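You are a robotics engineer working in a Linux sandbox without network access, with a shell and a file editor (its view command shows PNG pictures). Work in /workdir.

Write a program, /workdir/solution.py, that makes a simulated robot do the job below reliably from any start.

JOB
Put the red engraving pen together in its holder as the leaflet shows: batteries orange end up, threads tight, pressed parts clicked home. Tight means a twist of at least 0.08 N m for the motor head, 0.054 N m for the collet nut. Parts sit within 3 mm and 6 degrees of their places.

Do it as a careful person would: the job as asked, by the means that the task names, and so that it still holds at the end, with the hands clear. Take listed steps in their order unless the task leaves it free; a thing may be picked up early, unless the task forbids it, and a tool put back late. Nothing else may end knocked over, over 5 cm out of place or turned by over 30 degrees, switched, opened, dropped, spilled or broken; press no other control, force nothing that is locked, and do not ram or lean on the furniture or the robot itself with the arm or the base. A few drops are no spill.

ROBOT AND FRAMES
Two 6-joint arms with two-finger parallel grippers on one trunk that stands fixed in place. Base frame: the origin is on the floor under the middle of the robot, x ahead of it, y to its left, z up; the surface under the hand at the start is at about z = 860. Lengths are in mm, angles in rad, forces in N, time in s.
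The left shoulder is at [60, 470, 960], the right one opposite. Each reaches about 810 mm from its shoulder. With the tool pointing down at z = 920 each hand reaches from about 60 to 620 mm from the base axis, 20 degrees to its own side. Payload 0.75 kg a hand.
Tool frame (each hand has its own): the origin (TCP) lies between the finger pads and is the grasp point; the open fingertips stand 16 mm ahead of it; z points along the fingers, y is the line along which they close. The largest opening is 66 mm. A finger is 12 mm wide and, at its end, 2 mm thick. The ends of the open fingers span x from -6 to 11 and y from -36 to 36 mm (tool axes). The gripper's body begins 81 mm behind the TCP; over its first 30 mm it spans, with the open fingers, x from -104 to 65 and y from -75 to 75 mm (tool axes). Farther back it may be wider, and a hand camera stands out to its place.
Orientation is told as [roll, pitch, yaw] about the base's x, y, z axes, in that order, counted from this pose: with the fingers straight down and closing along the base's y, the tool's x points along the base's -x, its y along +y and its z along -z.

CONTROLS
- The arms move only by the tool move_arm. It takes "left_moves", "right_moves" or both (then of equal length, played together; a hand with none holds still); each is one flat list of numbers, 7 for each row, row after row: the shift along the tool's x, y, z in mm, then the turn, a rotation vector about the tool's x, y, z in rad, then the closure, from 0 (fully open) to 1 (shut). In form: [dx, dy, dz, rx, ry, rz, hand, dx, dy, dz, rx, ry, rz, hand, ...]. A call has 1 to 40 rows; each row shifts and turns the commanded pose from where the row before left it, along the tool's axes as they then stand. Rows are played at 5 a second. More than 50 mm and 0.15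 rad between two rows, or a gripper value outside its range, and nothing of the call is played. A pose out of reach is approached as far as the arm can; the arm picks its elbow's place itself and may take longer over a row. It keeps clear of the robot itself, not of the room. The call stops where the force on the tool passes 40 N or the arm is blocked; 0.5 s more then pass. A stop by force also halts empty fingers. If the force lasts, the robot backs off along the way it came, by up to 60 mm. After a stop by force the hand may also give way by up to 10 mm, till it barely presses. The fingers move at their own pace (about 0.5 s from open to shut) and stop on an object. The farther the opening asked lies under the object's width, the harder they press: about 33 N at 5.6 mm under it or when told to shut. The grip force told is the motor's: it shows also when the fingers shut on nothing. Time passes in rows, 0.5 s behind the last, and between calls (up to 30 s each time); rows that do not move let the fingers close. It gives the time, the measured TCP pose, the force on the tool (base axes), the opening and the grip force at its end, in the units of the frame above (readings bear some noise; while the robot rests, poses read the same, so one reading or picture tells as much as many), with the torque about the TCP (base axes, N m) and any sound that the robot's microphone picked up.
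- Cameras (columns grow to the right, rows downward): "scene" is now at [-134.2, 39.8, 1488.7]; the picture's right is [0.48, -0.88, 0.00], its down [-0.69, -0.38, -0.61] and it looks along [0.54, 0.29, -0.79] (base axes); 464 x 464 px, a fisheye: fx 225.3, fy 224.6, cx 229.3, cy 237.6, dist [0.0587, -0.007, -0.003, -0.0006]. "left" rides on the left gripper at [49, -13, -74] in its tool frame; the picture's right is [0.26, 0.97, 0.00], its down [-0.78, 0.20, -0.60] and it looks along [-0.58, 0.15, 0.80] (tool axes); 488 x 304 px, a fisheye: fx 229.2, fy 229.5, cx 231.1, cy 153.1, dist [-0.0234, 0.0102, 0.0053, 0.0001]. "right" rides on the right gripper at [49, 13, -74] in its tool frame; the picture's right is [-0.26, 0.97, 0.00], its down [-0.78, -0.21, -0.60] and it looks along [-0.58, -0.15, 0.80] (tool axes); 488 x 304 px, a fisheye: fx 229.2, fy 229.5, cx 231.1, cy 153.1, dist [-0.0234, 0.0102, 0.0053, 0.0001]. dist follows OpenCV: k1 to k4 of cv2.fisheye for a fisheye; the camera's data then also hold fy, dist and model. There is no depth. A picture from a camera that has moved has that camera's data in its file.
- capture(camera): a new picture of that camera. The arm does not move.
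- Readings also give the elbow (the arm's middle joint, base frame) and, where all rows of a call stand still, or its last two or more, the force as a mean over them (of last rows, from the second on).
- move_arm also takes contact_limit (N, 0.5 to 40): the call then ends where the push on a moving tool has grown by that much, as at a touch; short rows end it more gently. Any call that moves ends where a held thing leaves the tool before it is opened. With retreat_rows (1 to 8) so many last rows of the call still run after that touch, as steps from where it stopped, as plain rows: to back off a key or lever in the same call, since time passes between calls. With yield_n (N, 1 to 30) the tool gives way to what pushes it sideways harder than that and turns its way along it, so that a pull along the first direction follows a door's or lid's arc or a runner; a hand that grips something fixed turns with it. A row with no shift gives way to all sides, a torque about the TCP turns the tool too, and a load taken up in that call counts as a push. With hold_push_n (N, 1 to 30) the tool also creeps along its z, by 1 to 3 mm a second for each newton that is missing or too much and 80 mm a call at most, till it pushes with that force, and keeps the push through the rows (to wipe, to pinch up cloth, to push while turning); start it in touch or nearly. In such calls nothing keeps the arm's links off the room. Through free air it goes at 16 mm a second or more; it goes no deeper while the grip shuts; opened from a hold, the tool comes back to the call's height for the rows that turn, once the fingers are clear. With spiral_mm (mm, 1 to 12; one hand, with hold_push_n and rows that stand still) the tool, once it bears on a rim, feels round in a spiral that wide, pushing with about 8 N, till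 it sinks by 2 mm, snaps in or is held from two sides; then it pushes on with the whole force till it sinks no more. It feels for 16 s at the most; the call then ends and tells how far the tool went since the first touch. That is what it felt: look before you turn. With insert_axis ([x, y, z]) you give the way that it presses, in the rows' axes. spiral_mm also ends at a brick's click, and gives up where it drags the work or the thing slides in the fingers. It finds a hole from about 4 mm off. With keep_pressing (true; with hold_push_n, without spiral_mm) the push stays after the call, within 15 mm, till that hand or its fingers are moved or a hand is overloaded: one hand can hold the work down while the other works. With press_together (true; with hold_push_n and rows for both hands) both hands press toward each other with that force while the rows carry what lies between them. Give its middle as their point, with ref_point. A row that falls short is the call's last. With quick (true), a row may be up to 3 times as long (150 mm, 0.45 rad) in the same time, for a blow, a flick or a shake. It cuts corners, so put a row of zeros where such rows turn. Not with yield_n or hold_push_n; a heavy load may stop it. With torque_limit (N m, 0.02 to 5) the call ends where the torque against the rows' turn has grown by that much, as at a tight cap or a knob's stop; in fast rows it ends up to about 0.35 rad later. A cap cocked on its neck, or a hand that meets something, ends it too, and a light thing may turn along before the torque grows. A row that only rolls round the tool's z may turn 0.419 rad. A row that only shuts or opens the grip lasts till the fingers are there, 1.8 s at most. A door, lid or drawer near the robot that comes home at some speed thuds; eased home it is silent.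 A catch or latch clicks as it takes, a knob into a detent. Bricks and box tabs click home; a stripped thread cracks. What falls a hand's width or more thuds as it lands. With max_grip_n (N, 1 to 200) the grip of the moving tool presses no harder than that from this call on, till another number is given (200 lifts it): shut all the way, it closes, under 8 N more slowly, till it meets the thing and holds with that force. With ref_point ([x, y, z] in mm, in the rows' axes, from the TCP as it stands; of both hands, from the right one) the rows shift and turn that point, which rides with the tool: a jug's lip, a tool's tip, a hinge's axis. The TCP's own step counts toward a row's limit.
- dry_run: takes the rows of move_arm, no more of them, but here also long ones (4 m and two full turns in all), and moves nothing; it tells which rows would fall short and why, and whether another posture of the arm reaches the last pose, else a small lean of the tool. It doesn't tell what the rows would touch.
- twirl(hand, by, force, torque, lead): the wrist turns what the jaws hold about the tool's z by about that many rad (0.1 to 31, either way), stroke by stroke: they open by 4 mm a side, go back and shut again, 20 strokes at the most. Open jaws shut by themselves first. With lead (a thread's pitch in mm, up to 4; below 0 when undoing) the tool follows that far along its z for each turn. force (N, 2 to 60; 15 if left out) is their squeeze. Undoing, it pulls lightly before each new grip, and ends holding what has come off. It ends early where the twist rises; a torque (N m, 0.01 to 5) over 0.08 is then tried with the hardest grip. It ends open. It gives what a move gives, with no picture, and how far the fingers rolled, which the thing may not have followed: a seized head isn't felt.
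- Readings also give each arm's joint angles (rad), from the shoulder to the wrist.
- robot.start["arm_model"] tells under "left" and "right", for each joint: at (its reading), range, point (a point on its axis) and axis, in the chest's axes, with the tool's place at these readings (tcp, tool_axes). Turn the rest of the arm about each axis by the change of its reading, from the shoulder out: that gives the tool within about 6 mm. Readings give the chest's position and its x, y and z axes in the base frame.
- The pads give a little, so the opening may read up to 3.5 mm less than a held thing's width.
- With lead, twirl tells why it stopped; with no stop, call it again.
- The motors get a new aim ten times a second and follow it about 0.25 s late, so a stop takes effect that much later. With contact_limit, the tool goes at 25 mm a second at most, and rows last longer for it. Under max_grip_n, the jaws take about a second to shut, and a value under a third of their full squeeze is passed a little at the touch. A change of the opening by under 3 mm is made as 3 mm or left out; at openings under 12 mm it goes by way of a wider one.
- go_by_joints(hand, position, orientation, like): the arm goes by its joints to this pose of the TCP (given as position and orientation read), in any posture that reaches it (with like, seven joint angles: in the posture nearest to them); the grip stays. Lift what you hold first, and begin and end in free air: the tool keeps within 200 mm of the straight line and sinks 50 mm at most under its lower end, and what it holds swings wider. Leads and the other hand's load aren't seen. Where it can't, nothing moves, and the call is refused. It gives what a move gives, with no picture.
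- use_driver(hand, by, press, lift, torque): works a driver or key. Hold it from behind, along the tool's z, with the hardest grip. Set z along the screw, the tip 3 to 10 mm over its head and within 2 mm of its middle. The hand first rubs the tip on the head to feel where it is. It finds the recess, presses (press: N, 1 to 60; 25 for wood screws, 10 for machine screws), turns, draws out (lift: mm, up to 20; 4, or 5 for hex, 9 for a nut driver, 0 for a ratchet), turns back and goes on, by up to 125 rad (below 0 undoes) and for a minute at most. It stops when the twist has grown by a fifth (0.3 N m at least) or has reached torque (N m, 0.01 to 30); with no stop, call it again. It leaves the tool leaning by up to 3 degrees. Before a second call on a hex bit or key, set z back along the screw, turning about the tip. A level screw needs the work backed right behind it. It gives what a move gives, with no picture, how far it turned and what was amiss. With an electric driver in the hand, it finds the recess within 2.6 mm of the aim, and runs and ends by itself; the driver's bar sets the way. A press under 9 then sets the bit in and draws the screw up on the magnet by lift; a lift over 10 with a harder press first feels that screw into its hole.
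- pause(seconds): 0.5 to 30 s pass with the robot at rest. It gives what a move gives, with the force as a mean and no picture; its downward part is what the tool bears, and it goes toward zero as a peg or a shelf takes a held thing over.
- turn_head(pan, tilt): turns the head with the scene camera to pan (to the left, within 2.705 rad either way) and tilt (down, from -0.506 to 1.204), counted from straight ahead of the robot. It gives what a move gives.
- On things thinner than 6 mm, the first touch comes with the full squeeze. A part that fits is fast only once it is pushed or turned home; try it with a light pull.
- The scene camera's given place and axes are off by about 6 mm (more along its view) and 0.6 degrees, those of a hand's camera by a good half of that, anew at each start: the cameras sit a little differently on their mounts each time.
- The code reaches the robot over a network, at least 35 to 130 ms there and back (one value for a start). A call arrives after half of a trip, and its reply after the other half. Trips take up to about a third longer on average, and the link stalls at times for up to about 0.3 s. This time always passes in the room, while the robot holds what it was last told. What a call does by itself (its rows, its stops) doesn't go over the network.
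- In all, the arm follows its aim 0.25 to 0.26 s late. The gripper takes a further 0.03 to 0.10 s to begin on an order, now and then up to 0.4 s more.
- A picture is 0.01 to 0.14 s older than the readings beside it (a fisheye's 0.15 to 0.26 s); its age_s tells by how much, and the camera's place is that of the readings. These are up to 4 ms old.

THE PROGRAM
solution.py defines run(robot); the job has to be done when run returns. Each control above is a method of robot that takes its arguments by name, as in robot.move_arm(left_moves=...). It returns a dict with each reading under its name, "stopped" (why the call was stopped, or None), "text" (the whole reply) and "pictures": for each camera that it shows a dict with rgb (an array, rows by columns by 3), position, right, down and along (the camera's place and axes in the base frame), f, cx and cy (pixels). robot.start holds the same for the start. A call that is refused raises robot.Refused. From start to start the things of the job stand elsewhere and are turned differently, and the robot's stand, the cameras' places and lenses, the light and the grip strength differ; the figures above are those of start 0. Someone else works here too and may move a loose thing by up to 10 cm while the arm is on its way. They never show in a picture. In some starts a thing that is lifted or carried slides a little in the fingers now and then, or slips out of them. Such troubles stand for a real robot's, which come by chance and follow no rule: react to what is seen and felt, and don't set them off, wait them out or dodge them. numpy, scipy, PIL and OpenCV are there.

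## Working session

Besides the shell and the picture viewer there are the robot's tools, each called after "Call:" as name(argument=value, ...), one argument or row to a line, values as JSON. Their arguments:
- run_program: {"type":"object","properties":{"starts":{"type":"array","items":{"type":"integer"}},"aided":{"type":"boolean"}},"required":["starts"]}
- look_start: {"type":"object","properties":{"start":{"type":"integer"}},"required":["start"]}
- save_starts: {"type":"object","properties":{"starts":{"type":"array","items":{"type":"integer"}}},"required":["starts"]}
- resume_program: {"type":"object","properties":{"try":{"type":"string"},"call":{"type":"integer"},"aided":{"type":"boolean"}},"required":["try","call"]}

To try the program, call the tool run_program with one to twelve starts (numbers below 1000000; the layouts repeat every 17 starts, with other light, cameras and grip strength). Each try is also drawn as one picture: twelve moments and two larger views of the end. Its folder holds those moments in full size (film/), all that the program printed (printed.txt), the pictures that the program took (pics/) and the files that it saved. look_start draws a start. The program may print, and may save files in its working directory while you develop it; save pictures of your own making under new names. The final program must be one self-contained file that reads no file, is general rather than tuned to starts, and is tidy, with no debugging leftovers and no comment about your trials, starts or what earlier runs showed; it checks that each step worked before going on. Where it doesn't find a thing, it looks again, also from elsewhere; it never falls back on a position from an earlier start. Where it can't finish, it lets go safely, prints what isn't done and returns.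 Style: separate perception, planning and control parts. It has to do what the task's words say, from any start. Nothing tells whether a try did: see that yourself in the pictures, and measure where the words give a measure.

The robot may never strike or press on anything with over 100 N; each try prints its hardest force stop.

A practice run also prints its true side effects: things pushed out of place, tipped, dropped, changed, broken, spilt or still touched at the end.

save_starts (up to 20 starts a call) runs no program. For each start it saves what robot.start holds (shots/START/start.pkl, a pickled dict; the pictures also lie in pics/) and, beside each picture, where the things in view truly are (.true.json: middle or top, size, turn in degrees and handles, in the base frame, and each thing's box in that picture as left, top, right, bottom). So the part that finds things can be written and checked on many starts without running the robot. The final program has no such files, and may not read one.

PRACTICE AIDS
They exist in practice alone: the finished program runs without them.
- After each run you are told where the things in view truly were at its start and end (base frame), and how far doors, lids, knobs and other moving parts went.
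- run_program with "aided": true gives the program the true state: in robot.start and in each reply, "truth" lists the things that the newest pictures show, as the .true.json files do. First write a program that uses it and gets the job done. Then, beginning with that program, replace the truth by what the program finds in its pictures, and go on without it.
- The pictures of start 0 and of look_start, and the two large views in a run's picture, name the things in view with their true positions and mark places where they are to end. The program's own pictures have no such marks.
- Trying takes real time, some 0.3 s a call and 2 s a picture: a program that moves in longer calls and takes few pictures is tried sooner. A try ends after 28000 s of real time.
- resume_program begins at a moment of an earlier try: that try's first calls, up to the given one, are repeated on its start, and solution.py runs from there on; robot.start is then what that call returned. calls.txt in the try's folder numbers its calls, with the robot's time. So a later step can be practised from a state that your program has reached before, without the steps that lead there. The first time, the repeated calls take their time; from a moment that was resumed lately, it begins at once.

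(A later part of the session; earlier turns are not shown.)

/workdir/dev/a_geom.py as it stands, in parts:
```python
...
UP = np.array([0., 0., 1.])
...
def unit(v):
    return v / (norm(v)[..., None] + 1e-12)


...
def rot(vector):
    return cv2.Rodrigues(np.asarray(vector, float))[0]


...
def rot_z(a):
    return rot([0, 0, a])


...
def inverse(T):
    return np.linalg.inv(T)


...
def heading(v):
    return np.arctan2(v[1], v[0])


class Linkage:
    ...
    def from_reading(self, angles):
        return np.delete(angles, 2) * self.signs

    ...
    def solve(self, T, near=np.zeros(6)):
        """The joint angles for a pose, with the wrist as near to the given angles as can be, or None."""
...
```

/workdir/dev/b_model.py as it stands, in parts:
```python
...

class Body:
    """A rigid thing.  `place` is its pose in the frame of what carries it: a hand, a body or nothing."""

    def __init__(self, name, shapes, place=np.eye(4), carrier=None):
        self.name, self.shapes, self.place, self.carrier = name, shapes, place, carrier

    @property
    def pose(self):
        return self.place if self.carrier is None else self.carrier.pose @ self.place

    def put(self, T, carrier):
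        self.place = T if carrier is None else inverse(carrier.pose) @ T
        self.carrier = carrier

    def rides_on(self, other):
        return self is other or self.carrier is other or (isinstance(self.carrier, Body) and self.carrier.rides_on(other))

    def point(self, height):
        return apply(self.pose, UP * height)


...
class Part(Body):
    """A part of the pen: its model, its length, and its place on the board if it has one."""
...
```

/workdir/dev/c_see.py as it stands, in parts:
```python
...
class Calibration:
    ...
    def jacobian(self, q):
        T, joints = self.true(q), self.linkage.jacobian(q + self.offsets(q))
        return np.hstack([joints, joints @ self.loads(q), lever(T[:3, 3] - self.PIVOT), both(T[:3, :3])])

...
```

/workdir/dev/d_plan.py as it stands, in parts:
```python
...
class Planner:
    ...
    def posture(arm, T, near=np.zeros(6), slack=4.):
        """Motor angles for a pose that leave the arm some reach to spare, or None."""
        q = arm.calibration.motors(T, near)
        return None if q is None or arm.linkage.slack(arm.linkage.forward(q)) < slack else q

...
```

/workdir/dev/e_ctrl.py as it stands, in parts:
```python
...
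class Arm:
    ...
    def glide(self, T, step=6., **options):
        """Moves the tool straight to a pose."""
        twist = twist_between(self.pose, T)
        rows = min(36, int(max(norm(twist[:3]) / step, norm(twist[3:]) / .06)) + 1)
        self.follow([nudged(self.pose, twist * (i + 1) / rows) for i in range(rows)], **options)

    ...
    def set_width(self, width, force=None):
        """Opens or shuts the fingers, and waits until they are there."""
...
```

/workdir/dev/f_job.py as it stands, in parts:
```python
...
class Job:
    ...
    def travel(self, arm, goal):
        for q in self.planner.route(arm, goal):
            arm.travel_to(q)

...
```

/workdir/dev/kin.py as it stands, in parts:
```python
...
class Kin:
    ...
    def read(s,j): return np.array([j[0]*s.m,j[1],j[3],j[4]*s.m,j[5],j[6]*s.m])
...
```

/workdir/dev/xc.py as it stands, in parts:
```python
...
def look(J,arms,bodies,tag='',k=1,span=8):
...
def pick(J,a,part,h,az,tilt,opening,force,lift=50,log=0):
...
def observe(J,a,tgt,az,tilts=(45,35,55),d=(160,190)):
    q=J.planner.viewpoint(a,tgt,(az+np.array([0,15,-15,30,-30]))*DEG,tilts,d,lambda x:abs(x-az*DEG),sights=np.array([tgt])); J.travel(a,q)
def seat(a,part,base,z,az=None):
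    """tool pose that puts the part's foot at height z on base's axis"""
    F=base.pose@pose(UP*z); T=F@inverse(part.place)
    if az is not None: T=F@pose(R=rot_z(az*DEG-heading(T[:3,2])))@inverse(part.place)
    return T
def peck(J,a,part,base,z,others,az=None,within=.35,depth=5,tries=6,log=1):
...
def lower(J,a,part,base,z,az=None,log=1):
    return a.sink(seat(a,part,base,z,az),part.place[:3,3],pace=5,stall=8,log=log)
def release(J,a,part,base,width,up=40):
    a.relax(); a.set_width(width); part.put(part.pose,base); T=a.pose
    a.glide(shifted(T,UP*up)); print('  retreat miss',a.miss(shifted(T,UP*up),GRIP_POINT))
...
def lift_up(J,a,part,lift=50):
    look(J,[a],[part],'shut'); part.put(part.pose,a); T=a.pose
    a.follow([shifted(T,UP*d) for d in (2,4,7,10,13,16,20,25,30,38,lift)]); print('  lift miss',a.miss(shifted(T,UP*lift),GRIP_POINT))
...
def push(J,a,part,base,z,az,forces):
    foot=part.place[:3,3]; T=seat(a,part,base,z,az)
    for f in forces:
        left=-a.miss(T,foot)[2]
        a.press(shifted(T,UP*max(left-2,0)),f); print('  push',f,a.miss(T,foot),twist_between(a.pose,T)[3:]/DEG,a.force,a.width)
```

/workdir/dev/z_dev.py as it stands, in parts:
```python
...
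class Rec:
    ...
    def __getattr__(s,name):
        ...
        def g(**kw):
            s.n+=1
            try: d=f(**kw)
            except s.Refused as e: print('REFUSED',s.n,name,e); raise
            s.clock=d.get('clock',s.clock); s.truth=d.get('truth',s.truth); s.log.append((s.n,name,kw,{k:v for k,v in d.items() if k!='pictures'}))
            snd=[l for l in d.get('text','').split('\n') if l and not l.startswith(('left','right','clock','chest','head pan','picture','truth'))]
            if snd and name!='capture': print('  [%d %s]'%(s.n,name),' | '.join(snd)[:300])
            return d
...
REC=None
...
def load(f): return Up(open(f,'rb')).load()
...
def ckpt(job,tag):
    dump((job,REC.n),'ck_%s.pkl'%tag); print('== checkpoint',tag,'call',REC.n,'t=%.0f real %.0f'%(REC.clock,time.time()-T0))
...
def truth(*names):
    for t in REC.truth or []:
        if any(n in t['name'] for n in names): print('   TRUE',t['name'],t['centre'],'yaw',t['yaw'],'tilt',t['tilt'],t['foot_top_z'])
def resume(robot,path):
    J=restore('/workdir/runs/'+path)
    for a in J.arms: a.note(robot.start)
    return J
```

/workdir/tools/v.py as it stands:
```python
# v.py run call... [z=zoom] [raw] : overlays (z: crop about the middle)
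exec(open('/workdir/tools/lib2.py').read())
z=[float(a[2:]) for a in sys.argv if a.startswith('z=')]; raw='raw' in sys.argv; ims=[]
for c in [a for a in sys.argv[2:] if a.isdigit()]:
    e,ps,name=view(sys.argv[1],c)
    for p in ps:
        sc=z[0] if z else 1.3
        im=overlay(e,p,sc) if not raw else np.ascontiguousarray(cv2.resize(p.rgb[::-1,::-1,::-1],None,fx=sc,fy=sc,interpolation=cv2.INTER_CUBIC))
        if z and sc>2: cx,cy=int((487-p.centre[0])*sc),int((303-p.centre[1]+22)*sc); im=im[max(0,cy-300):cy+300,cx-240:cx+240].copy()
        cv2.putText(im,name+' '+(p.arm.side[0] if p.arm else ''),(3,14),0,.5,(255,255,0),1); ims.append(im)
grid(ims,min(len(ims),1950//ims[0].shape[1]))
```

Call:
resume_program(
  try="024_start13",
  call=346,
)

```text
start 13: the program ran to its end; ended at 539 s after 68 calls; force stops 0; side effects: none; picture: runs/027_start13/film.png
truly, at the start (base frame, mm): battery barrel middle [383.0, 34.0, 917.0], turned -90.0 degrees; battery middle [383.0, 89.0, 891.0], turned -90.0 degrees; battery middle [328.0, 89.0, 891.0], turned -90.0 degrees; rubber grip sleeve middle [456.0, -201.0, 872.0], turned 97.0 degrees; motor head middle [380.0, -152.0, 902.0], turned -90.0 degrees; nose ring middle [275.0, -5.0, 873.0], turned -90.0 degrees; yellow-banded burr middle [295.0, -152.0, 893.0], turned -90.0 degrees; collet nut middle [271.0, 52.0, 877.0], turned -90.0 degrees; clear guard cap middle [321.0, -233.0, 878.0], turned -53.0 degrees; pen parts board middle [335.0, -60.0, 872.0], turned -90.0 degrees; assembly holder middle [355.0, -60.0, 890.0], turned -90.0 degrees; engraving pen leaflet middle [322.0, -509.0, 993.0], turned -90.0 degrees; polishing cloth middle [335.0, 246.0, 861.0], its own corners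 [[236.0, 353.0, 861.0], [225.0, 159.0, 861.0], [422.0, 146.0, 862.0], [433.0, 340.0, 862.0]], 100% lying open; heart stencil middle [530.0, -235.0, 860.0], turned -94.0 degrees; star stencil middle [535.0, -370.0, 860.0], turned -87.0 degrees; leaf stencil middle [530.0, 35.0, 860.0], turned -92.0 degrees
truly, at the end (base frame, mm): battery barrel middle [356.0, -60.0, 929.0], turned -94.0 degrees; rubber grip sleeve middle [456.0, -197.0, 873.0], turned -84.0 degrees; motor head middle [356.0, -60.0, 1000.0], turned -83.0 degrees; nose ring middle [275.0, -5.0, 873.0], turned -90.0 degrees; yellow-banded burr middle [296.0, -152.0, 893.0], turned -90.0 degrees; collet nut middle [272.0, 52.0, 877.0], turned -90.0 degrees; clear guard cap middle [321.0, -233.0, 878.0], turned -53.0 degrees; heart stencil middle [530.0, -235.0, 860.0], turned -94.0 degrees; diamond stencil middle [535.0, -100.0, 860.0], turned -88.0 degrees; pen parts board middle [335.0, -60.0, 872.0], turned -90.0 degrees; assembly holder middle [356.0, -60.0, 890.0], turned -91.0 degrees; star stencil middle [535.0, -370.0, 860.0], turned -87.0 degrees; polishing cloth middle [335.0, 246.0, 861.0], its own corners [[236.0, 353.0, 861.0], [225.0, 159.0, 861.0], [422.0, 146.0, 862.0], [433.0, 340.0, 862.0]], 100% lying open; leaf stencil middle [530.0, 35.0, 860.0], turned -92.0 degrees; wooden mortar middle [710.0, -222.0, 912.0], turned -90.0 degrees; wooden pestle middle [705.0, -232.0, 950.0], turned -85.0 degrees
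truly, parts that move: top left drawer unit drawer slides from 0 (shut) to 475 (open) mm: 0 at the start, 0 to 0 on the way, 0 at the end
```

```bash
cd /workdir && ./pr 27 150 | grep -v '^ look'; python tools/v.py 27 $(ls runs/027_start13 | grep '^v.*_[fw][0-9]' | sed 's/^v0*//; s/_.*//' | tr '\n' ' ') z=3 raw; python -c "
import cv2
a=cv2.imread('tmp/a.png'); cv2.imwrite('tmp/a.png',cv2.resize(a,None,fx=.6,fy=.6,interpolation=cv2.INTER_AREA))"
```

```text
take sleeve right clearance 3.875719752600162 slack 121.08057338160853 tool z [ 0.2 -0.23 -0.95]
 sleeve [ 468.7 -199.08 871.74] axis [-56.89 -6.79] yaw -172.6 moved [-1.2 0.21 -1.16 -0.06 0.43 -0.19] 0.74/48
 sleeve [ 468.72 -198.9 871.52] axis [-56.9 -6.74] yaw -172.8 moved [ 0.02 0.18 -0.22 -0.01 0.1 -0.05] 0.71/51
 lowered 3 [0.42 0.47 0.22]
== checkpoint at call 359 t=487 real 15
force 1 21.7 21.7 1.7
force 2 21.7 21.7 1.8
force 4 18.2 18.2 4.9
force 7 18.2 18.2 5.8
width 25.5 25.9 0.9
width 25 24.8 0.4
width 24.5 25.9 0.4
width 24 23.8 0.8
width 23 21.3 2.1
width 22 20.6 2.7
width 20 20.6 2.7
calls 414 real 63
 
```

View /workdir/tmp/a.png

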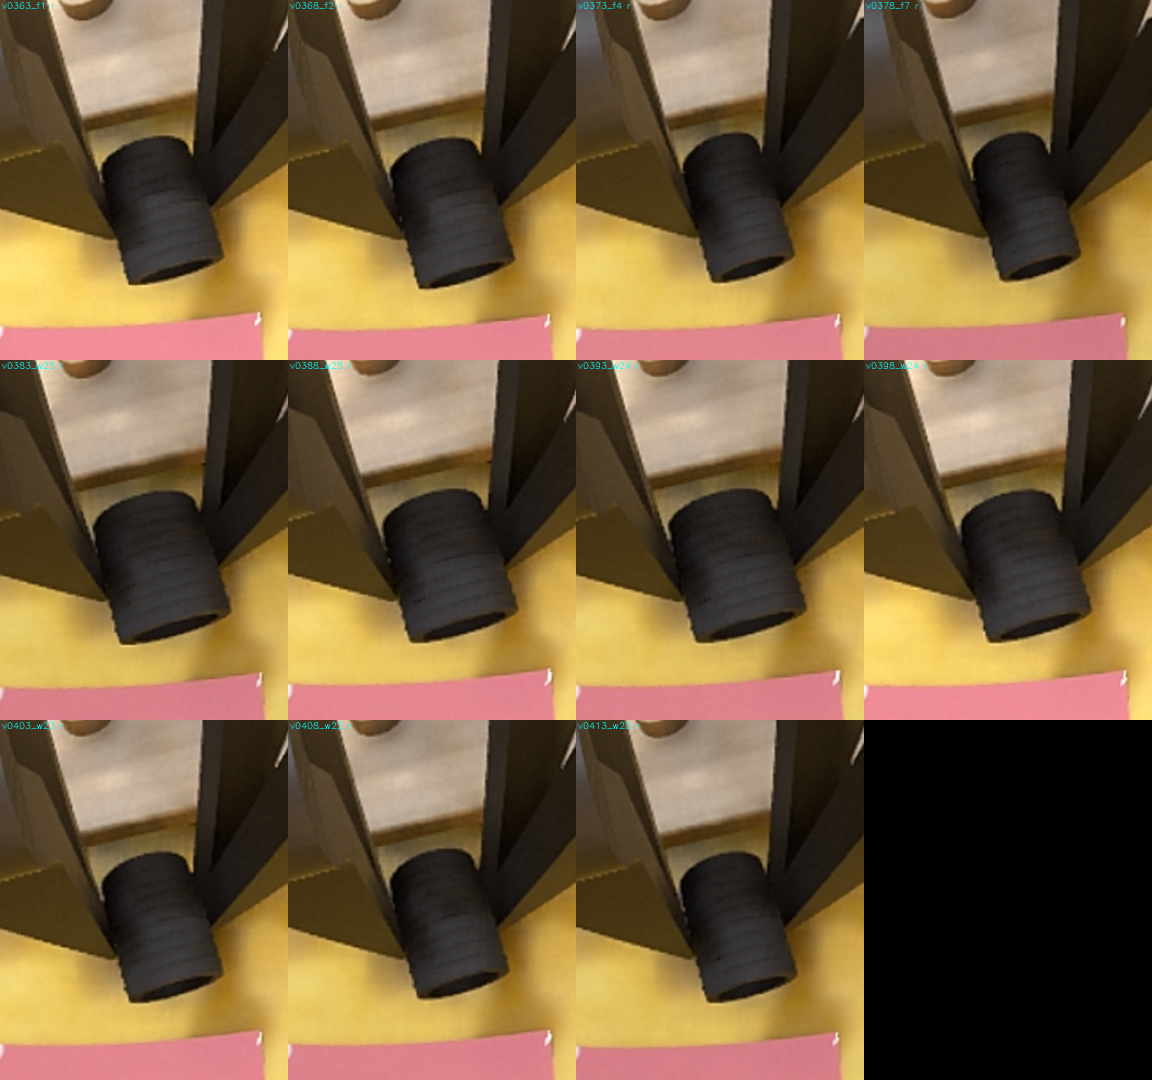

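```bash
cd /workdir && python - <<'E'
s=open('/workdir/dev/b_model.py').read()
s=s.replace('''class Body:
    """A rigid thing.''','''class Squashed:
    """A round solid that is pressed to an oval along its y."""

    def __init__(self, shape, share):
        self.shape, self.scale = shape, np.array([1 + .8 * (1 - share), share, 1])

    def edges(self, eye):
        return [(points * self.scale, unit(tangents * self.scale), trust)
                for points, tangents, trust in self.shape.edges(eye / self.scale)]

    def hides(self, points, eye, grow):
        return self.shape.hides(points / self.scale, eye / self.scale, grow)

    def distance(self, points):
        return self.shape.distance(points / self.scale)


class Body:
    """A rigid thing.''')
open('/workdir/dev/b_model.py','w').write(s)
E
cat >> dev/xc.py <<'E'
def squash(s,a):
    y=inverse(s.pose)[:3,:3]@a.pose[:3,1]; s.place=s.place@pose(R=rot_z(heading(y)-np.pi/2)); s.shapes=[Squashed(Part.KINDS[s.name][2][0],min(1,(a.width+.6)/25.8))]
E
cat > dev/x17.py <<'E'
def main(robot):
    J=resume(robot,'027_start13/ck_at.pkl'); L,R=J.arms; P=J.planner; a=R; az=60
    b=J.parts['barrel']; H=J.holder; m=J.parts['motor head']; s=J.parts['sleeve']
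    a.set_width(0,1); squash(s,a); print(a.width); lift_up(J,a,s,60)
    J.travel(a,P.posture(a,seat(a,s,m,66+25,az)))
    observe(J,L,m.point(50),-45,(55,45,65)); print(a.width)
    look(J,[L,R],[b,s],'hover'); truth('sleeve'); ckpt(J,'held')
    a.glide(seat(a,s,m,66+5,az)); look(J,[L,R],[b,s],'hover')
    if not peck(J,a,s,m,43,[b],az,tries=1): ckpt(J,'rim'); return
    print('left',lower(J,a,s,m,15,az))
    look(J,[L,R],[b,s],'in'); truth('sleeve'); ckpt(J,'on')
E
./mk x17
```

```text
(no output)
```

Call:
resume_program(
  try="027_start13",
  call=359,
  aided=true,
)

```text
start 13: the program ran to its end; ended at 533 s after 35 calls; force stops 0; side effects: ek grip is still touched; picture: runs/028_start13/film.png
truly, at the start (base frame, mm): battery barrel middle [383.0, 34.0, 917.0], turned -90.0 degrees; battery middle [383.0, 89.0, 891.0], turned -90.0 degrees; battery middle [328.0, 89.0, 891.0], turned -90.0 degrees; rubber grip sleeve middle [456.0, -201.0, 872.0], turned 97.0 degrees; motor head middle [380.0, -152.0, 902.0], turned -90.0 degrees; nose ring middle [275.0, -5.0, 873.0], turned -90.0 degrees; yellow-banded burr middle [295.0, -152.0, 893.0], turned -90.0 degrees; collet nut middle [271.0, 52.0, 877.0], turned -90.0 degrees; clear guard cap middle [321.0, -233.0, 878.0], turned -53.0 degrees; pen parts board middle [335.0, -60.0, 872.0], turned -90.0 degrees; assembly holder middle [355.0, -60.0, 890.0], turned -90.0 degrees; engraving pen leaflet middle [322.0, -509.0, 993.0], turned -90.0 degrees; polishing cloth middle [335.0, 246.0, 861.0], its own corners [[236.0, 353.0, 861.0], [225.0, 159.0, 861.0], [422.0, 146.0, 862.0], [433.0, 340.0, 862.0]], 100% lying open; heart stencil middle [530.0, -235.0, 860.0],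 turned -94.0 degrees; star stencil middle [535.0, -370.0, 860.0], turned -87.0 degrees; leaf stencil middle [530.0, 35.0, 860.0], turned -92.0 degrees
truly, at the end (base frame, mm): battery barrel middle [356.0, -60.0, 929.0], turned -93.0 degrees; rubber grip sleeve middle [356.0, -60.0, 997.0], turned 43.0 degrees; motor head middle [356.0, -60.0, 1000.0], turned -82.0 degrees; nose ring middle [275.0, -5.0, 873.0], turned -90.0 degrees; yellow-banded burr middle [296.0, -152.0, 893.0], turned -90.0 degrees; collet nut middle [272.0, 52.0, 877.0], turned -90.0 degrees; clear guard cap middle [321.0, -233.0, 878.0], turned -53.0 degrees; assembly holder middle [356.0, -60.0, 890.0], turned -91.0 degrees; pen parts board middle [335.0, -60.0, 872.0], turned -90.0 degrees; diamond stencil middle [535.0, -100.0, 860.0], turned -88.0 degrees; leaf stencil middle [530.0, 35.0, 860.0], turned -92.0 degrees; heart stencil middle [530.0, -235.0, 860.0], turned -94.0 degrees; top left drawer unit drawer middle [453.0, 35.0, 744.0], slid to 0.0 (shut 0.0, open 475.0); polishing cloth middle [335.0, 246.0, 861.0], its own corners [[236.0, 353.0, 861.0], [225.0, 159.0, 861.0], [422.0, 146.0, 862.0], [433.0, 340.0, 862.0]], 100% lying open; air plant middle [691.0, -101.0, 1011.0], turned -90.0 degrees; glass planter middle [700.0, -92.0, 917.0], turned -90.0 degrees
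truly, parts that move: top left drawer unit drawer slides from 0 (shut) to 475 (open) mm: 0 at the start, 0 to 0 on the way, 0 at the end
```

```bash
cd /workdir && ./pr 28 150; ls runs/028_start13 | grep '^v'
```

```text
21.7
 look 362 shut cpu 0.2 r [-0.02 0.11 -0.1 0.05 -0.11 0.01] 0.54
 sleeve [ 469.96 -198.75 870.81] axis [-56.91 -6.35] yaw -90.3 moved [ 1.24 0.16 -0.71 -0.9 1.25 -0.37] 0.56/45
 lift miss [0.18 0.42 0.46]
REFUSED 364 go_by_joints it found no way there; nothing moved
21.7
 look 371 hover cpu 0.3 l [-0.47 1.42 0.17 0.28 -0.02 0.09] 0.50 r [ 0.09 -0.33 -0.17 -0.1 0.01 -0.03] 0.56
 barrel [354.84 -59.02 880.76] axis [ 0.76 -1.01] yaw 0.1 moved [-0.15 0.01 0.01 0.15 0.57 -0.28] 0.67/34 0.00/0
 sleeve [ 356.12 -61.53 1066.23] axis [-0.95 -0.76] yaw 60.3 moved [ 0.13 -0.25 -0.15 -0.18 0. -0.02] 0.26/43 0.58/45
 TRUE rubber grip sleeve [355.0, -62.0, 1079.0] yaw 41.0 tilt 180 [1065.0, 1093.0]
== checkpoint held call 371 t=504 real 20
 look 375 hover cpu 0.4 l [-0.16 0.08 0.1 -0.01 -0.03 0.01] 0.50 r [-0.08 -1.01 -0.61 0.06 0.43 0.02] 0.53
 barrel [354.83 -59.1 880.77] axis [ 0.82 -0.94] yaw -0.2 moved [-0.02 -0.08 0.01 -0.08 0.06 -0.29] 0.69/34 0.00/0
 sleeve [ 356.38 -62.79 1037.53] axis [-1.24 -2.91] yaw 60.1 moved [-0.55 -1.38 -1.25 2.11 -1.38 -0.2 ] 0.22/40 0.51/45
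 glide miss [1.09 0.94 1.67]
 look 379 hover cpu 0.4 l [ 0.18 0. 0.08 -0.02 -0. 0.01] 0.53 r [-0.35 0.27 -1.02 0.46 0.15 0.08] 0.37
 barrel [354.84 -59.28 880.83] axis [ 0.72 -0.67] yaw -0.5 moved [ 0.02 -0.17 0.05 -0.27 -0.09 -0.34] 0.69/34 0.00/0
 sleeve [ 355.53 -59.24 1018.05] axis [-0.55 -2.77] yaw 60.6 moved [ 0.48 1.37 0.74 2.54 -1.24 0.12] 0.29/30 0.16/47
 align 379 [ 0.71 -1.36 -5.04] [-2.5 0.84 -0.38]
 align 380 [ 0.78 -0.14 -0.14] [-0.13 0.01 0. ]
 align 381 [-1.59 1. -0.66] [0.12 0.28 0.18]
 align 382 [ 1.75 -0.77 -0.87] [-0.05 -0.06 -0.38]
 align 383 [0.36 0.02 0.23] [-0.04 -0.06 -0.38]
 sink 383 [ 0.33 0.05 -7.77] [-0.4 0.8 4. ]
 sink 384 [ 0.17 -0.31 -5.38] [0.3 0.6 3.7]
 sink 385 [-0.31 -0.91 -4.37] [-0.1 0.6 3.9]
 sink 386 [0.02 0.47 0.26] [0.4 0.9 2.3]
 peck 0 left -0.25987440667097417
 sink 386 [ -0.09 0.58 -22.74] [0.4 0.9 2.3]
 sink 387 [ -0.24 0.15 -18.78] [0.1 0.4 4.3]
 sink 388 [ -1.06 -0.64 -16.92] [-0.5 0.2 6.4]
 sink 389 [ -0.3 0.45 -10.37] [0.7 0.2 4.3]
 sink 390 [-0.06 0.76 -3.95] [0.4 1.5 3.8]
 sink 391 [0.05 0.72 0.53] [ 0.3 -0.2 3.9]
left -0.529367931004117
 look 394 in cpu 0.4 l [-0.18 -0.19 0.05 0.01 0.01 0.02] 0.55 r [0.11 0.47 1.34 0.17 0.13 0.11] 0.41
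 barrel [354.91 -59.25 880.8 ] axis [ 0.7 -0.67] yaw -0.8 moved [ 0.07 0.02 -0.03 -0.01 -0.02 -0.27] 0.72/34 0.67/13
 sleeve [356.51 -61.18 983.08] axis [ 0.23 -0.68] yaw 61.2 moved [ 0.15 -0.79 0.79 0.5 -0.14 0.5 ] 0.27/17 0.15/51
 TRUE rubber grip sleeve [356.0, -60.0, 997.0] yaw 43.0 tilt 178 [983.0, 1012.0]
== checkpoint on call 394 t=532 real 50
calls 394 real 50
 
v0362_shut.pkl
v0371_hover.pkl
v0375_hover.pkl
v0379_hover.pkl
v0394_in.pkl
```

```bash
cd /workdir && python tools/v.py 28 371 379 394 z=3; grep -il -e click -e sound runs/028_start13/*.txt; python - <<'E'
import pickle
for n,name,kw,d in pickle.load(open('/workdir/runs/028_start13/log.pkl','rb')):
    if n in (391,): print([k for k in d]); print(d['text'][:300], '...', d['text'][-400:])
E
```

```text
['stopped', 'text', 'clock', 'left_position', 'left_orientation', 'left_contact_force', 'left_torque', 'left_grip_width', 'left_grip_force', 'left_joint angles', 'left_elbow', 'right_position', 'right_orientation', 'right_contact_force', 'right_torque', 'right_grip_width', 'right_grip_force', 'right_joint angles', 'right_elbow', "right joints allow a turn about the tool's z of", 'chest position', 'chest axes', 'head pan, tilt', 'truth']
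clock: 531.4
left_position: [304.9, -25.8, 1015.7]
left_orientation: [0.072, -0.963, -0.84]
left_contact_force: [0.1, 1.5, 0.3]
left_torque: [-0.03, 0.04, -0.03]
left_grip_width: 26.2
left_grip_force: 0.0
left_joint angles: [1.255, 0.223, 0.0, 1.723, -0.977, 0.497, 1.169]
left_elbow: [99.0, 351.9, 1 ...  [0.3, -0.2, 3.9]
right_torque: [-0.17, 0.05, -0.02]
right_grip_width: 24.8
right_grip_force: 2.7
right_joint angles: [0.876, 0.054, 0.0, 2.215, -0.396, -0.449, 0.374]
right_elbow: [108.9, -411.9, 1256.1]
right joints allow a turn about the tool's z of: [2.618, -3.316]
chest position: [0.1, -0.1, 959.9]
chest axes: [[1.0, 0.0, 0.0], [0.0, 1.0, 0.0], [0.0, 0.0, 1.0]]
head pan, tilt: [-0.565, 1.007]
```

View /workdir/tmp/a.png

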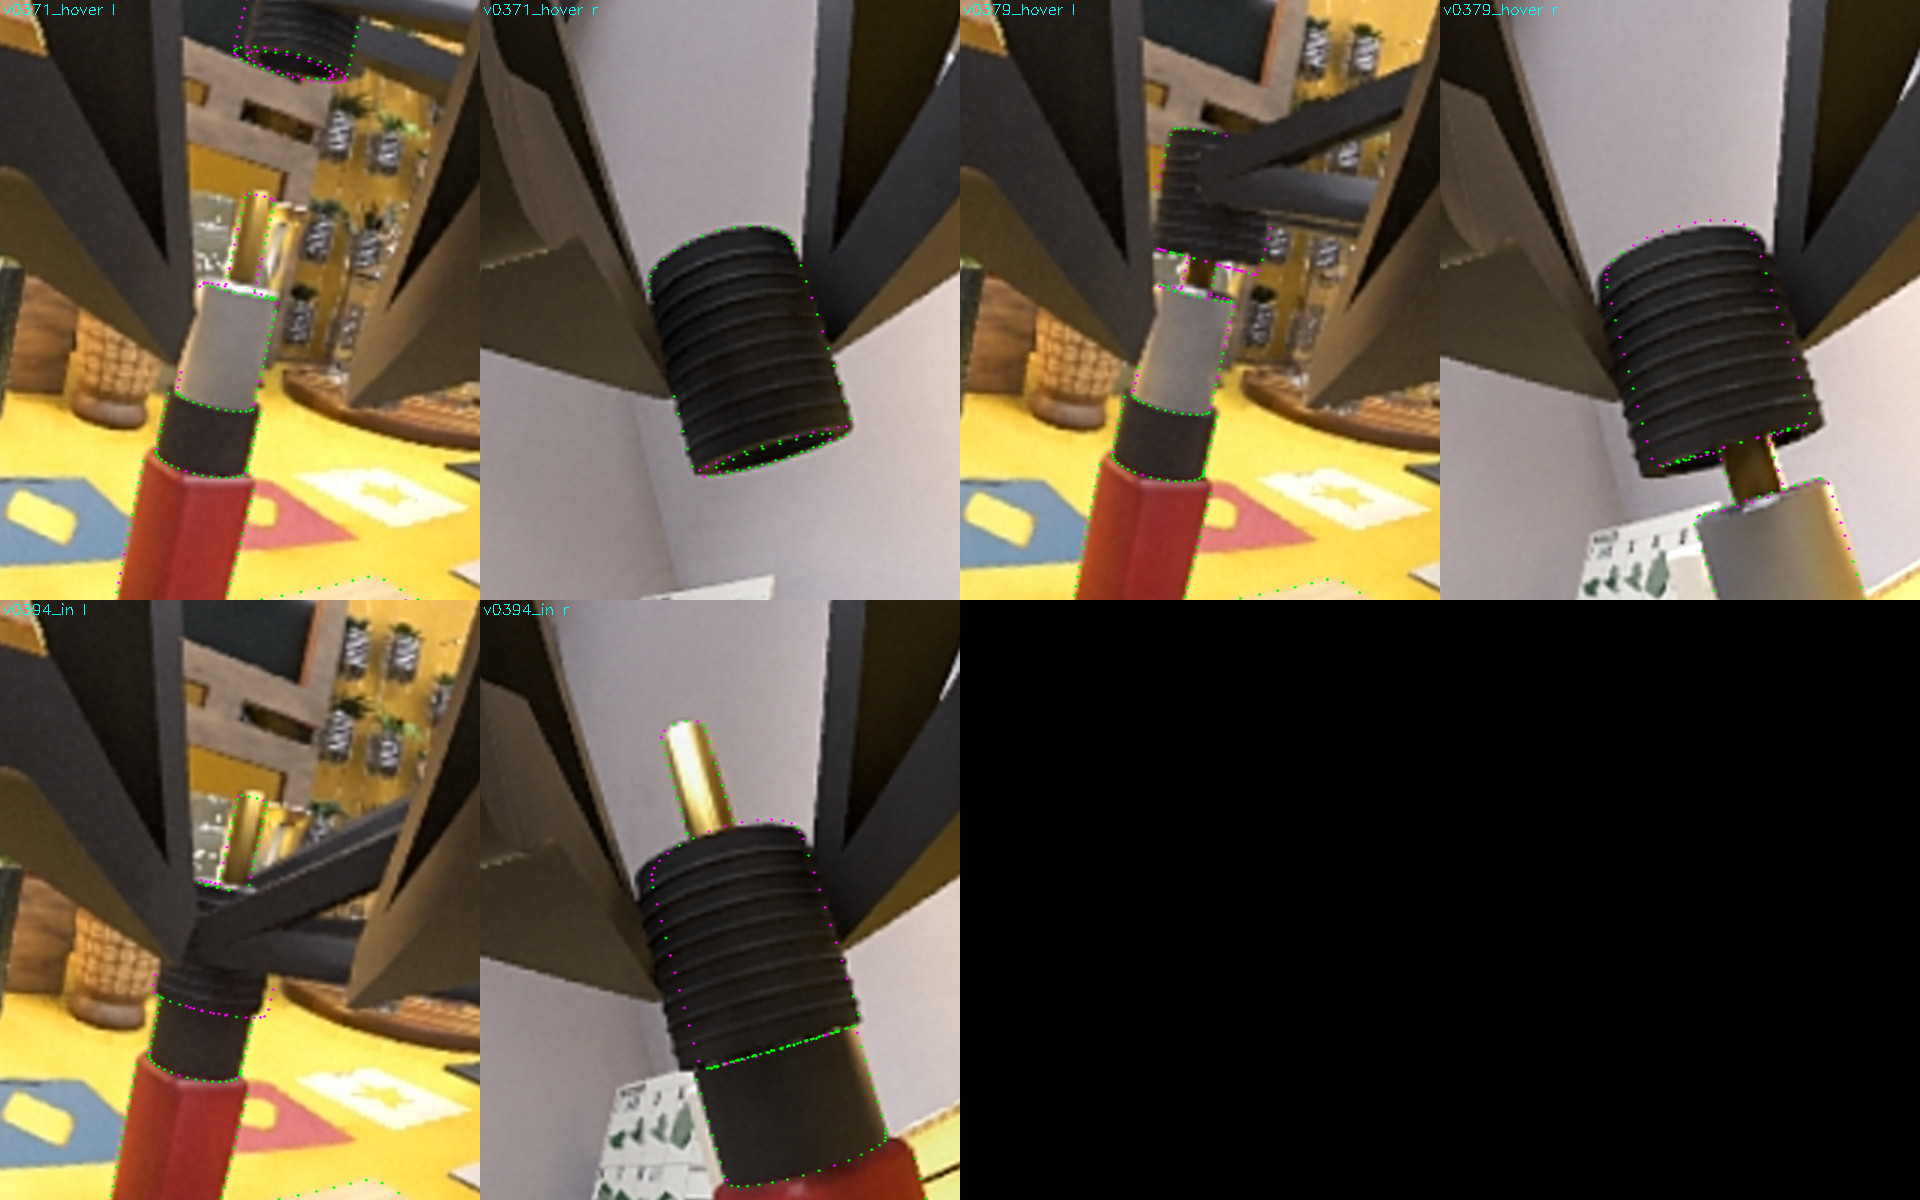

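```bash
cd /workdir && sed -i 's/np.array(\[1 + .8 \* (1 - share), share, 1\])/np.array([1, share, 1])/' dev/b_model.py && ls tmp | head -50; ls pics | head
cat > dev/x18.py <<'E'
def main(robot):
    J=resume(robot,'028_start13/ck_on.pkl'); L,R=J.arms; P=J.planner; a=R; az=60
    b=J.parts['barrel']; H=J.holder; m=J.parts['motor head']; s=J.parts['sleeve']
    L.set_width(66); s.shapes=Part.KINDS['sleeve'][2]
    a.set_width(0,200); print(a.width)
    look(J,[L,R],[b,s],'in',2)
    push(J,a,s,m,15,az,(4,8,12,16,20,25,30))
    look(J,[L,R],[b,s],'pushed'); truth('sleeve')
    release(J,a,s,m,42,50)
    look(J,[L,R],[H,b,s],'free'); truth('sleeve','holder'); ckpt(J,'sleeve')
E
./mk x18
```

```text
a.png
b.png
ba.pkl
fing.pkl
fing2.pkl
hm.py
leaf0.png
leaf1.png
leaf10.png
leaf2.png
leaf3.png
leaf4.png
leaf5.png
leaf6.png
leaf7.png
leaf8.png
leaf9.png
p.py
s0_left.png
s0_right.png
s0_scene.png
scenes.png
t1.py
t2.py
```

Call:
resume_program(
  try="028_start13",
  call=394,
  aided=true,
)

```text
refused: call: 1 to 393 in that try
```

```bash
cd /workdir && ./pr 29 150
```

```text
cat: '/workdir/runs/029_*/printed.txt': No such file or directory
```

```bash
cd /workdir && sed -i "s/print('REFUSED',s.n,name,e); raise/print('REFUSED',s.n,name,e); s.n-=1; raise/" dev/z_dev.py && sed -i "s/; a=R; az=60$/; a=R; az=60; REC.n-=1/" dev/x18.py && ./mk x18; python -c "
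import cv2
for i in range(11): print(i,cv2.imread(f'tmp/leaf{i}.png').shape)"
```

```text
0 (1267, 1534, 3)
1 (1267, 1534, 3)
2 (1267, 1534, 3)
3 (1267, 1534, 3)
4 (1267, 1534, 3)
5 (1267, 1534, 3)
6 (1267, 1534, 3)
7 (1267, 1534, 3)
8 (1267, 1534, 3)
9 (1267, 1534, 3)
10 (1267, 1534, 3)
```

Call:
resume_program(
  try="028_start13",
  call=393,
  aided=true,
)

```text
start 13: the program ran to its end; ended at 554 s after 21 calls; force stops 0; side effects: none; picture: runs/029_start13/film.png
truly, at the start (base frame, mm): battery barrel middle [383.0, 34.0, 917.0], turned -90.0 degrees; battery middle [383.0, 89.0, 891.0], turned -90.0 degrees; battery middle [328.0, 89.0, 891.0], turned -90.0 degrees; rubber grip sleeve middle [456.0, -201.0, 872.0], turned 97.0 degrees; motor head middle [380.0, -152.0, 902.0], turned -90.0 degrees; nose ring middle [275.0, -5.0, 873.0], turned -90.0 degrees; yellow-banded burr middle [295.0, -152.0, 893.0], turned -90.0 degrees; collet nut middle [271.0, 52.0, 877.0], turned -90.0 degrees; clear guard cap middle [321.0, -233.0, 878.0], turned -53.0 degrees; pen parts board middle [335.0, -60.0, 872.0], turned -90.0 degrees; assembly holder middle [355.0, -60.0, 890.0], turned -90.0 degrees; engraving pen leaflet middle [322.0, -509.0, 993.0], turned -90.0 degrees; polishing cloth middle [335.0, 246.0, 861.0], its own corners [[236.0, 353.0, 861.0], [225.0, 159.0, 861.0], [422.0, 146.0, 862.0], [433.0, 340.0, 862.0]], 100% lying open; heart stencil middle [530.0, -235.0, 860.0], turned -94.0 degrees; star stencil middle [535.0, -370.0, 860.0], turned -87.0 degrees; leaf stencil middle [530.0, 35.0, 860.0], turned -92.0 degrees
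truly, at the end (base frame, mm): battery barrel middle [356.0, -60.0, 929.0], turned -91.0 degrees; rubber grip sleeve middle [356.0, -60.0, 997.0], turned 26.0 degrees; motor head middle [356.0, -60.0, 1000.0], turned -78.0 degrees; nose ring middle [275.0, -5.0, 873.0], turned -90.0 degrees; yellow-banded burr middle [296.0, -152.0, 893.0], turned -90.0 degrees; collet nut middle [271.0, 52.0, 877.0], turned -90.0 degrees; clear guard cap middle [321.0, -234.0, 878.0], turned -53.0 degrees; assembly holder middle [356.0, -61.0, 890.0], turned -91.0 degrees; pen parts board middle [335.0, -60.0, 872.0], turned -90.0 degrees; diamond stencil middle [535.0, -100.0, 860.0], turned -88.0 degrees; leaf stencil middle [530.0, 35.0, 860.0], turned -92.0 degrees; heart stencil middle [530.0, -235.0, 860.0], turned -94.0 degrees; polishing cloth middle [335.0, 246.0, 861.0], its own corners [[236.0, 353.0, 861.0], [225.0, 159.0, 861.0], [422.0, 146.0, 862.0], [433.0, 340.0, 862.0]], 100% lying open; top left drawer unit drawer middle [453.0, 35.0, 744.0], slid to 0.0 (shut 0.0, open 475.0); air plant middle [691.0, -101.0, 1011.0], turned -90.0 degrees; silver polish tin lid middle [505.0, 250.0, 879.0], turned -90.0 degrees
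truly, parts that move: top left drawer unit drawer slides from 0 (shut) to 475 (open) mm: 0 at the start, 0 to 0 on the way, 0 at the end
```

```bash
cd /workdir && ./pr 29 150
```

```text
24.1
 look 398 in cpu 0.5 l [-0.06 -0.04 0.06 0.06 -0.04 0.01] 0.58 r [ 0.44 0.25 -0. -0.02 0.05 0.1 ] 0.52
 barrel [354.93 -59.12 880.8 ] axis [ 0.66 -0.76] yaw -1.8 moved [ 0.02 0.13 0. 0.08 -0.02 -1. ] 0.71/34 0.68/13
 sleeve [356.03 -59.94 983.24] axis [ 0.91 -0.95] yaw 60.8 moved [-0.35 1.09 0.62 0.07 0.67 -0.27] 0.54/29 0.40/42
 push 4 [-0.22 0.37 -0.08] [ 0.06 0.14 -0.04] [0.9 1.5 7.3] 24.1
 push 8 [0.06 1.12 0.03] [ 0.56 0.32 -0.09] [ 0.8 0.8 14.5] 24.1
 push 12 [0.72 2.32 0.41] [ 1.18 0.2 -0.35] [ 0.3 0.5 18.7] 24.1
 push 16 [0.76 2.74 0.59] [ 1.6 0.18 -0.21] [ 1.1 0.9 26.3] 24.1
 push 20 [1.03 3. 1.11] [ 1.99 0.34 -0.44] [-1.1 2. 31.9] 24.1
 push 25 [2.89 6.08 9.23] [ 4.24 -0.33 -0.1 ] [ 3.1 6.1 37.4] 24.1
 push 30 [ 5.37 14.31 26.1 ] [ 7.74 -0.45 -0.8 ] [ 0.4 4.7 32. ] 21.3
 look 408 pushed cpu 0.4 l [ 0.4 0.24 -0.14 0.02 -0. 0.02] 0.30 r [ 0.03 1.53 -3.4 0.36 -0.09 -0.09] 0.24
 barrel [354.68 -59. 880.86] axis [ 1.06 -1.93] yaw -1.5 moved [-0.25 0.12 0.06 1.16 0.39 0.26] 0.08/29 0.65/30
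 sleeve [351.12 -71.84 952.13] axis [0.56 6.2 ] yaw 60.9 moved [ 0.11 2.17 -4.2 1.21 -0.22 -0.17] 0.03/10 0.04/30
 TRUE rubber grip sleeve [353.0, -65.0, 997.0] yaw 26.0 tilt 177 [982.0, 1012.0]
 retreat miss [0.73 0.89 2.27]
 look 414 free cpu 0.6 l [-0.08 0. -0.28 -0.03 0. -0.03] 0.38 r [ 1. -1.16 2.22 0.02 -0.35 0.07] 0.24
 holder [354.49 -59.28 868.95] axis [-0.02 0.02] yaw -0.8 moved [-0.57 0.35 0. -0. -0. -0.46] 0.60/46 0.00/0
 barrel [354.11 -58.76 880.86] axis [ 1.11 -1.12] yaw -2.5 moved [-0.57 0.25 0. -0.83 0.08 -0.89] 0.74/29 0.41/1
 sleeve [349.91 -70.59 952.59] axis [-0.29 7.42] yaw 60.3 moved [-0.9 1.45 0.1 -1.18 -0.63 -0.81] -0.01/29 0.05/25
 TRUE rubber grip sleeve [356.0, -60.0, 997.0] yaw 26.0 tilt 180 [983.0, 1011.0]
 TRUE assembly holder [356.0, -61.0, 890.0] yaw -91.0 tilt 0 [869.0, 911.0]
== checkpoint sleeve call 414 t=553 real 41
calls 414 real 41
 
```

```bash
cd /workdir && python - <<'E'
import pickle,glob
keys=set()
for f in glob.glob('runs/02*/log.pkl'):
    for n,name,kw,d in pickle.load(open(f,'rb')):
        for l in d.get('text','').split('\n'): keys.add(l.split(':')[0][:60])
print(keys)
E
python -c "
import cv2,numpy as np
a=[cv2.imread(f'tmp/leaf{i}.png') for i in range(11)]
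s=[cv2.Laplacian(x,cv2.CV_32F).std() for x in a]; print(np.round(s,2))
cv2.imwrite('tmp/a.png',cv2.resize(np.vstack([np.hstack(a[i:i+4]) for i in (0,4,7)]),None,fx=.25,fy=.25,interpolation=cv2.INTER_AREA))"
```

```text
{'left_torque', "right joints allow a turn about the tool's z of", 'right_orientation', 'right_contact_force', 'left_grip_force', 'left_position', 'head pan, tilt', 'left_joint angles', 'right_mean force', 'left_orientation', 'stopped in row 1 (right hand)', 'chest axes', 'taken', 'right_position', 'chest position', 'left_grip_width', 'right_grip_width', 'left_mean force', 'right_joint angles', 'right_elbow', 'right_grip_force', 'clock', "left joints allow a turn about the tool's z of", 'right_torque', 'left_contact_force', 'left_elbow'}
[2.64 3.63 3.88 3.63 4.06 4.27 4.08 3.83 4.21 3.99 2.88]
```

View /workdir/tmp/a.png

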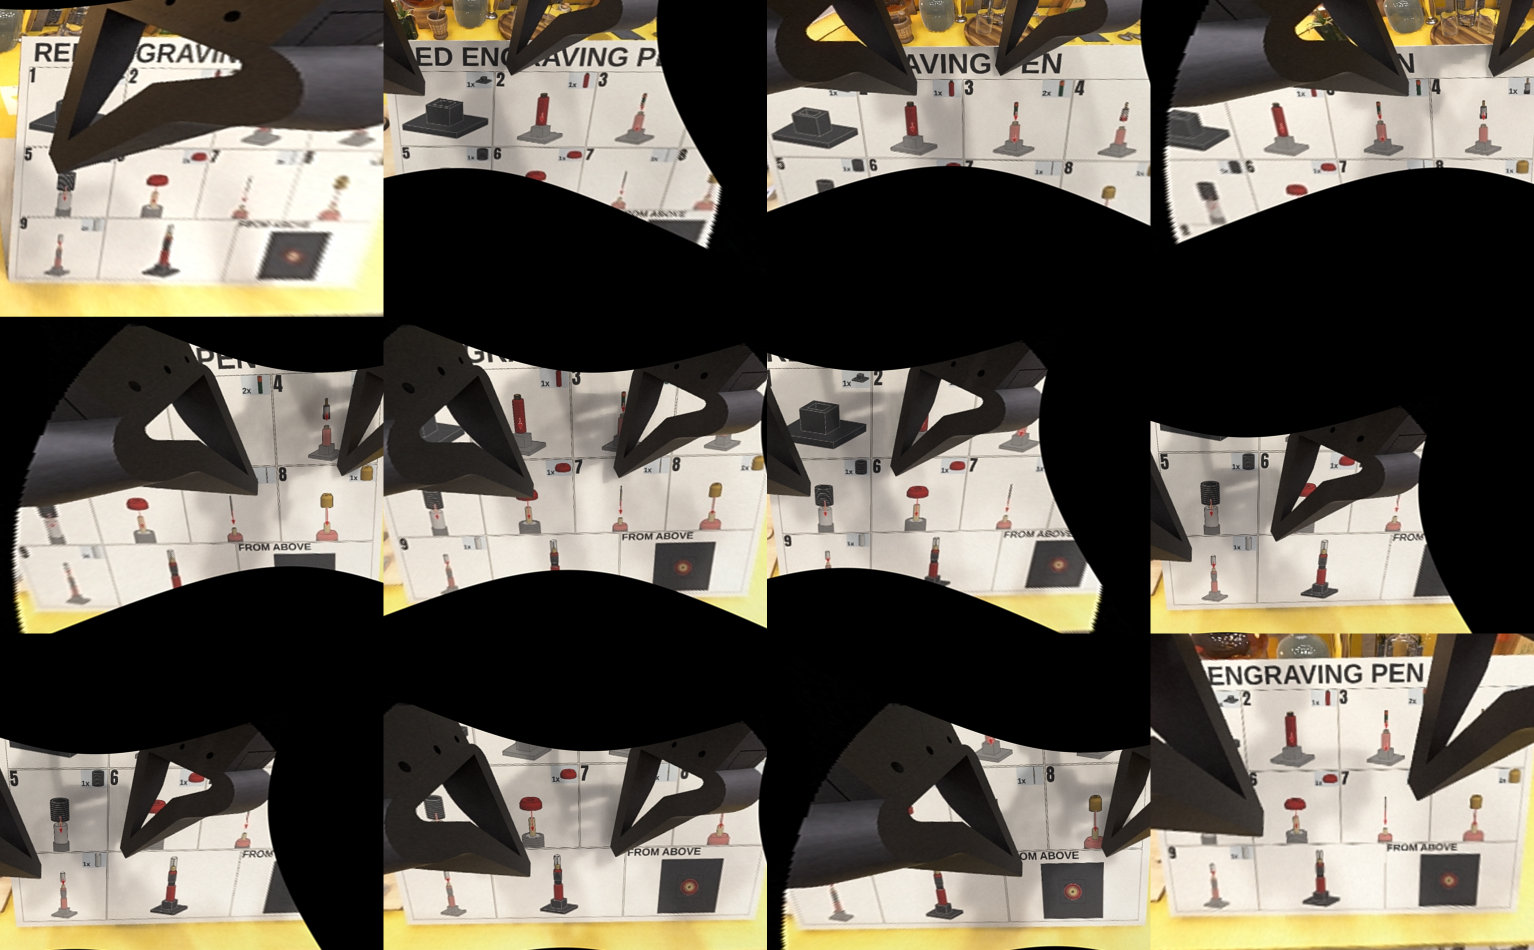

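```bash
cd /workdir && python - <<'E'
exec(open('/workdir/tools/lib2.py').read())
J=load('runs/028_start13/ck_on.pkl')[0]; R=J.arms[1]; K=R.linkage; aim=R.aim
log=pickle.load(open('runs/029_start13/log.pkl','rb'))
for n,name,kw,d in log:
    if 'right_moves' not in kw: continue
    q=K.from_reading(d['right_joint angles'])
    for r in np.array(kw['right_moves']).reshape(-1,7): aim=aim@pose(r[:3],rot(r[3:6]))
    c=K.solve(aim,q); tau=-K.jacobian(q).T@np.r_[d['right_contact_force'],np.array(d['right_torque'])*1e3]/1e3
    print(n,'q',q*1e3,'c-q',(c-q)*1e3,'tau',tau)
E
```

```text
395 q [ 878.   58. 2217. -387. -456.  367.] c-q [ 2.37 -3.4  -2.44 13.21 -2.12 -9.79] tau [ 0.32  1.52  1.56 -0.11  0.46  0.06]
399 q [ 885.   56. 2217. -349. -445.  319.] c-q [ 0.15  4.43  5.32 -6.38 12.78  0.48] tau [-0.18  3.88  3.84 -0.15  1.81  0.02]
400 q [ 885.   52. 2217. -358. -438.  319.] c-q [ 0.15 16.08 12.9  -6.62 26.98  0.43] tau [ 0.08  7.5   6.74 -0.44  3.1  -0.05]
401 q [ 881.   49. 2215. -382. -422.  339.] c-q [  4.15  26.74  22.49   8.14  32.18 -19.62] tau [-0.04  9.7   8.49 -0.57  3.95 -0.09]
402 q [ 885.   45. 2213. -377. -412.  332.] c-q [  0.15  38.39  32.07  -6.11  43.38 -12.68] tau [ 0.1  13.39 11.88 -0.77  5.36 -0.12]
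403 q [ 885.   44. 2213. -387. -403.  335.] c-q [  0.15  47.05  39.66  -5.35  55.58 -15.73] tau [-0.99 16.1  14.04 -0.83  6.41 -0.21]
404 q [ 890.   45. 2215. -382. -367.  323.] c-q [ -4.85  55.61  47.14 -21.9   46.08  -3.8 ] tau [-0.51 18.4  17.66 -0.93  7.49 -0.12]
405 q [ 885.   54. 2232. -421. -340.  323.] c-q [ 0.15 56.18 39.62  5.54 45.58 -3.86] tau [-1.13 15.87 14.6  -0.62  6.41  0.02]
409 q [ 883.   52. 2231. -445. -340.  347.] c-q [  1.86 -13.32  -9.88  20.14  -0.59 -17.07] tau [-0.02  0.01  0.49  0.    0.03  0.03]
410 q [ 883.   52. 2231. -440. -340.  335.] c-q [  1.86 -13.32  -9.88  15.14  -0.59  -5.07] tau [ 0.41 -0.25  0.03 -0.04 -0.11  0.01]
411 q [ 883.  -51. 2161. -855. -197.  761.] c-q [ -0.25 -22.16 -18.47 -20.31   1.3   23.44] tau [ 0.31 -1.47 -0.97  0.04 -0.3  -0.  ]
```

```bash
cd /workdir && sed -i 's/STIFFNESS = .*/STIFFNESS = np.array([290., 290., 295., 110., 110., 110.]) * 1e3/' dev/e_ctrl.py
cat > dev/x19.py <<'E'
def main(robot):
    J=resume(robot,'028_start13/ck_on.pkl'); L,R=J.arms; P=J.planner; a=R; az=60; REC.n-=1
    b=J.parts['barrel']; H=J.holder; m=J.parts['motor head']; s=J.parts['sleeve']; r=J.parts['nose ring']
    L.set_width(66); s.shapes=Part.KINDS['sleeve'][2]
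    release(J,a,s,m,42,55); s.place=pose(UP*16); R.set_width(66)
    observe(J,R,m.point(55),30,(55,45,65))
    pick(J,L,r,6.2,-66,45,40,200,log=1); truth('ring')
    J.travel(L,P.posture(L,seat(L,r,m,66+25,-61)))
    look(J,[L,R],[H,b,r],'hover'); truth('ring'); ckpt(J,'held')
    if not peck(J,L,r,m,66,[b],-61,tries=4): ckpt(J,'rim'); return
    print('left',lower(J,L,r,m,43,-61))
    look(J,[L,R],[b,r],'in'); truth('ring'); ckpt(J,'on')
    push(J,L,r,m,43,-61,(4,8,12,16,20))
    look(J,[L,R],[b,r],'pushed'); truth('ring')
    release(J,L,r,m,42,50)
    look(J,[L,R],[H,b,r],'free'); truth('ring','holder'); ckpt(J,'ring')
E
./mk x19
```

```text
(no output)
```

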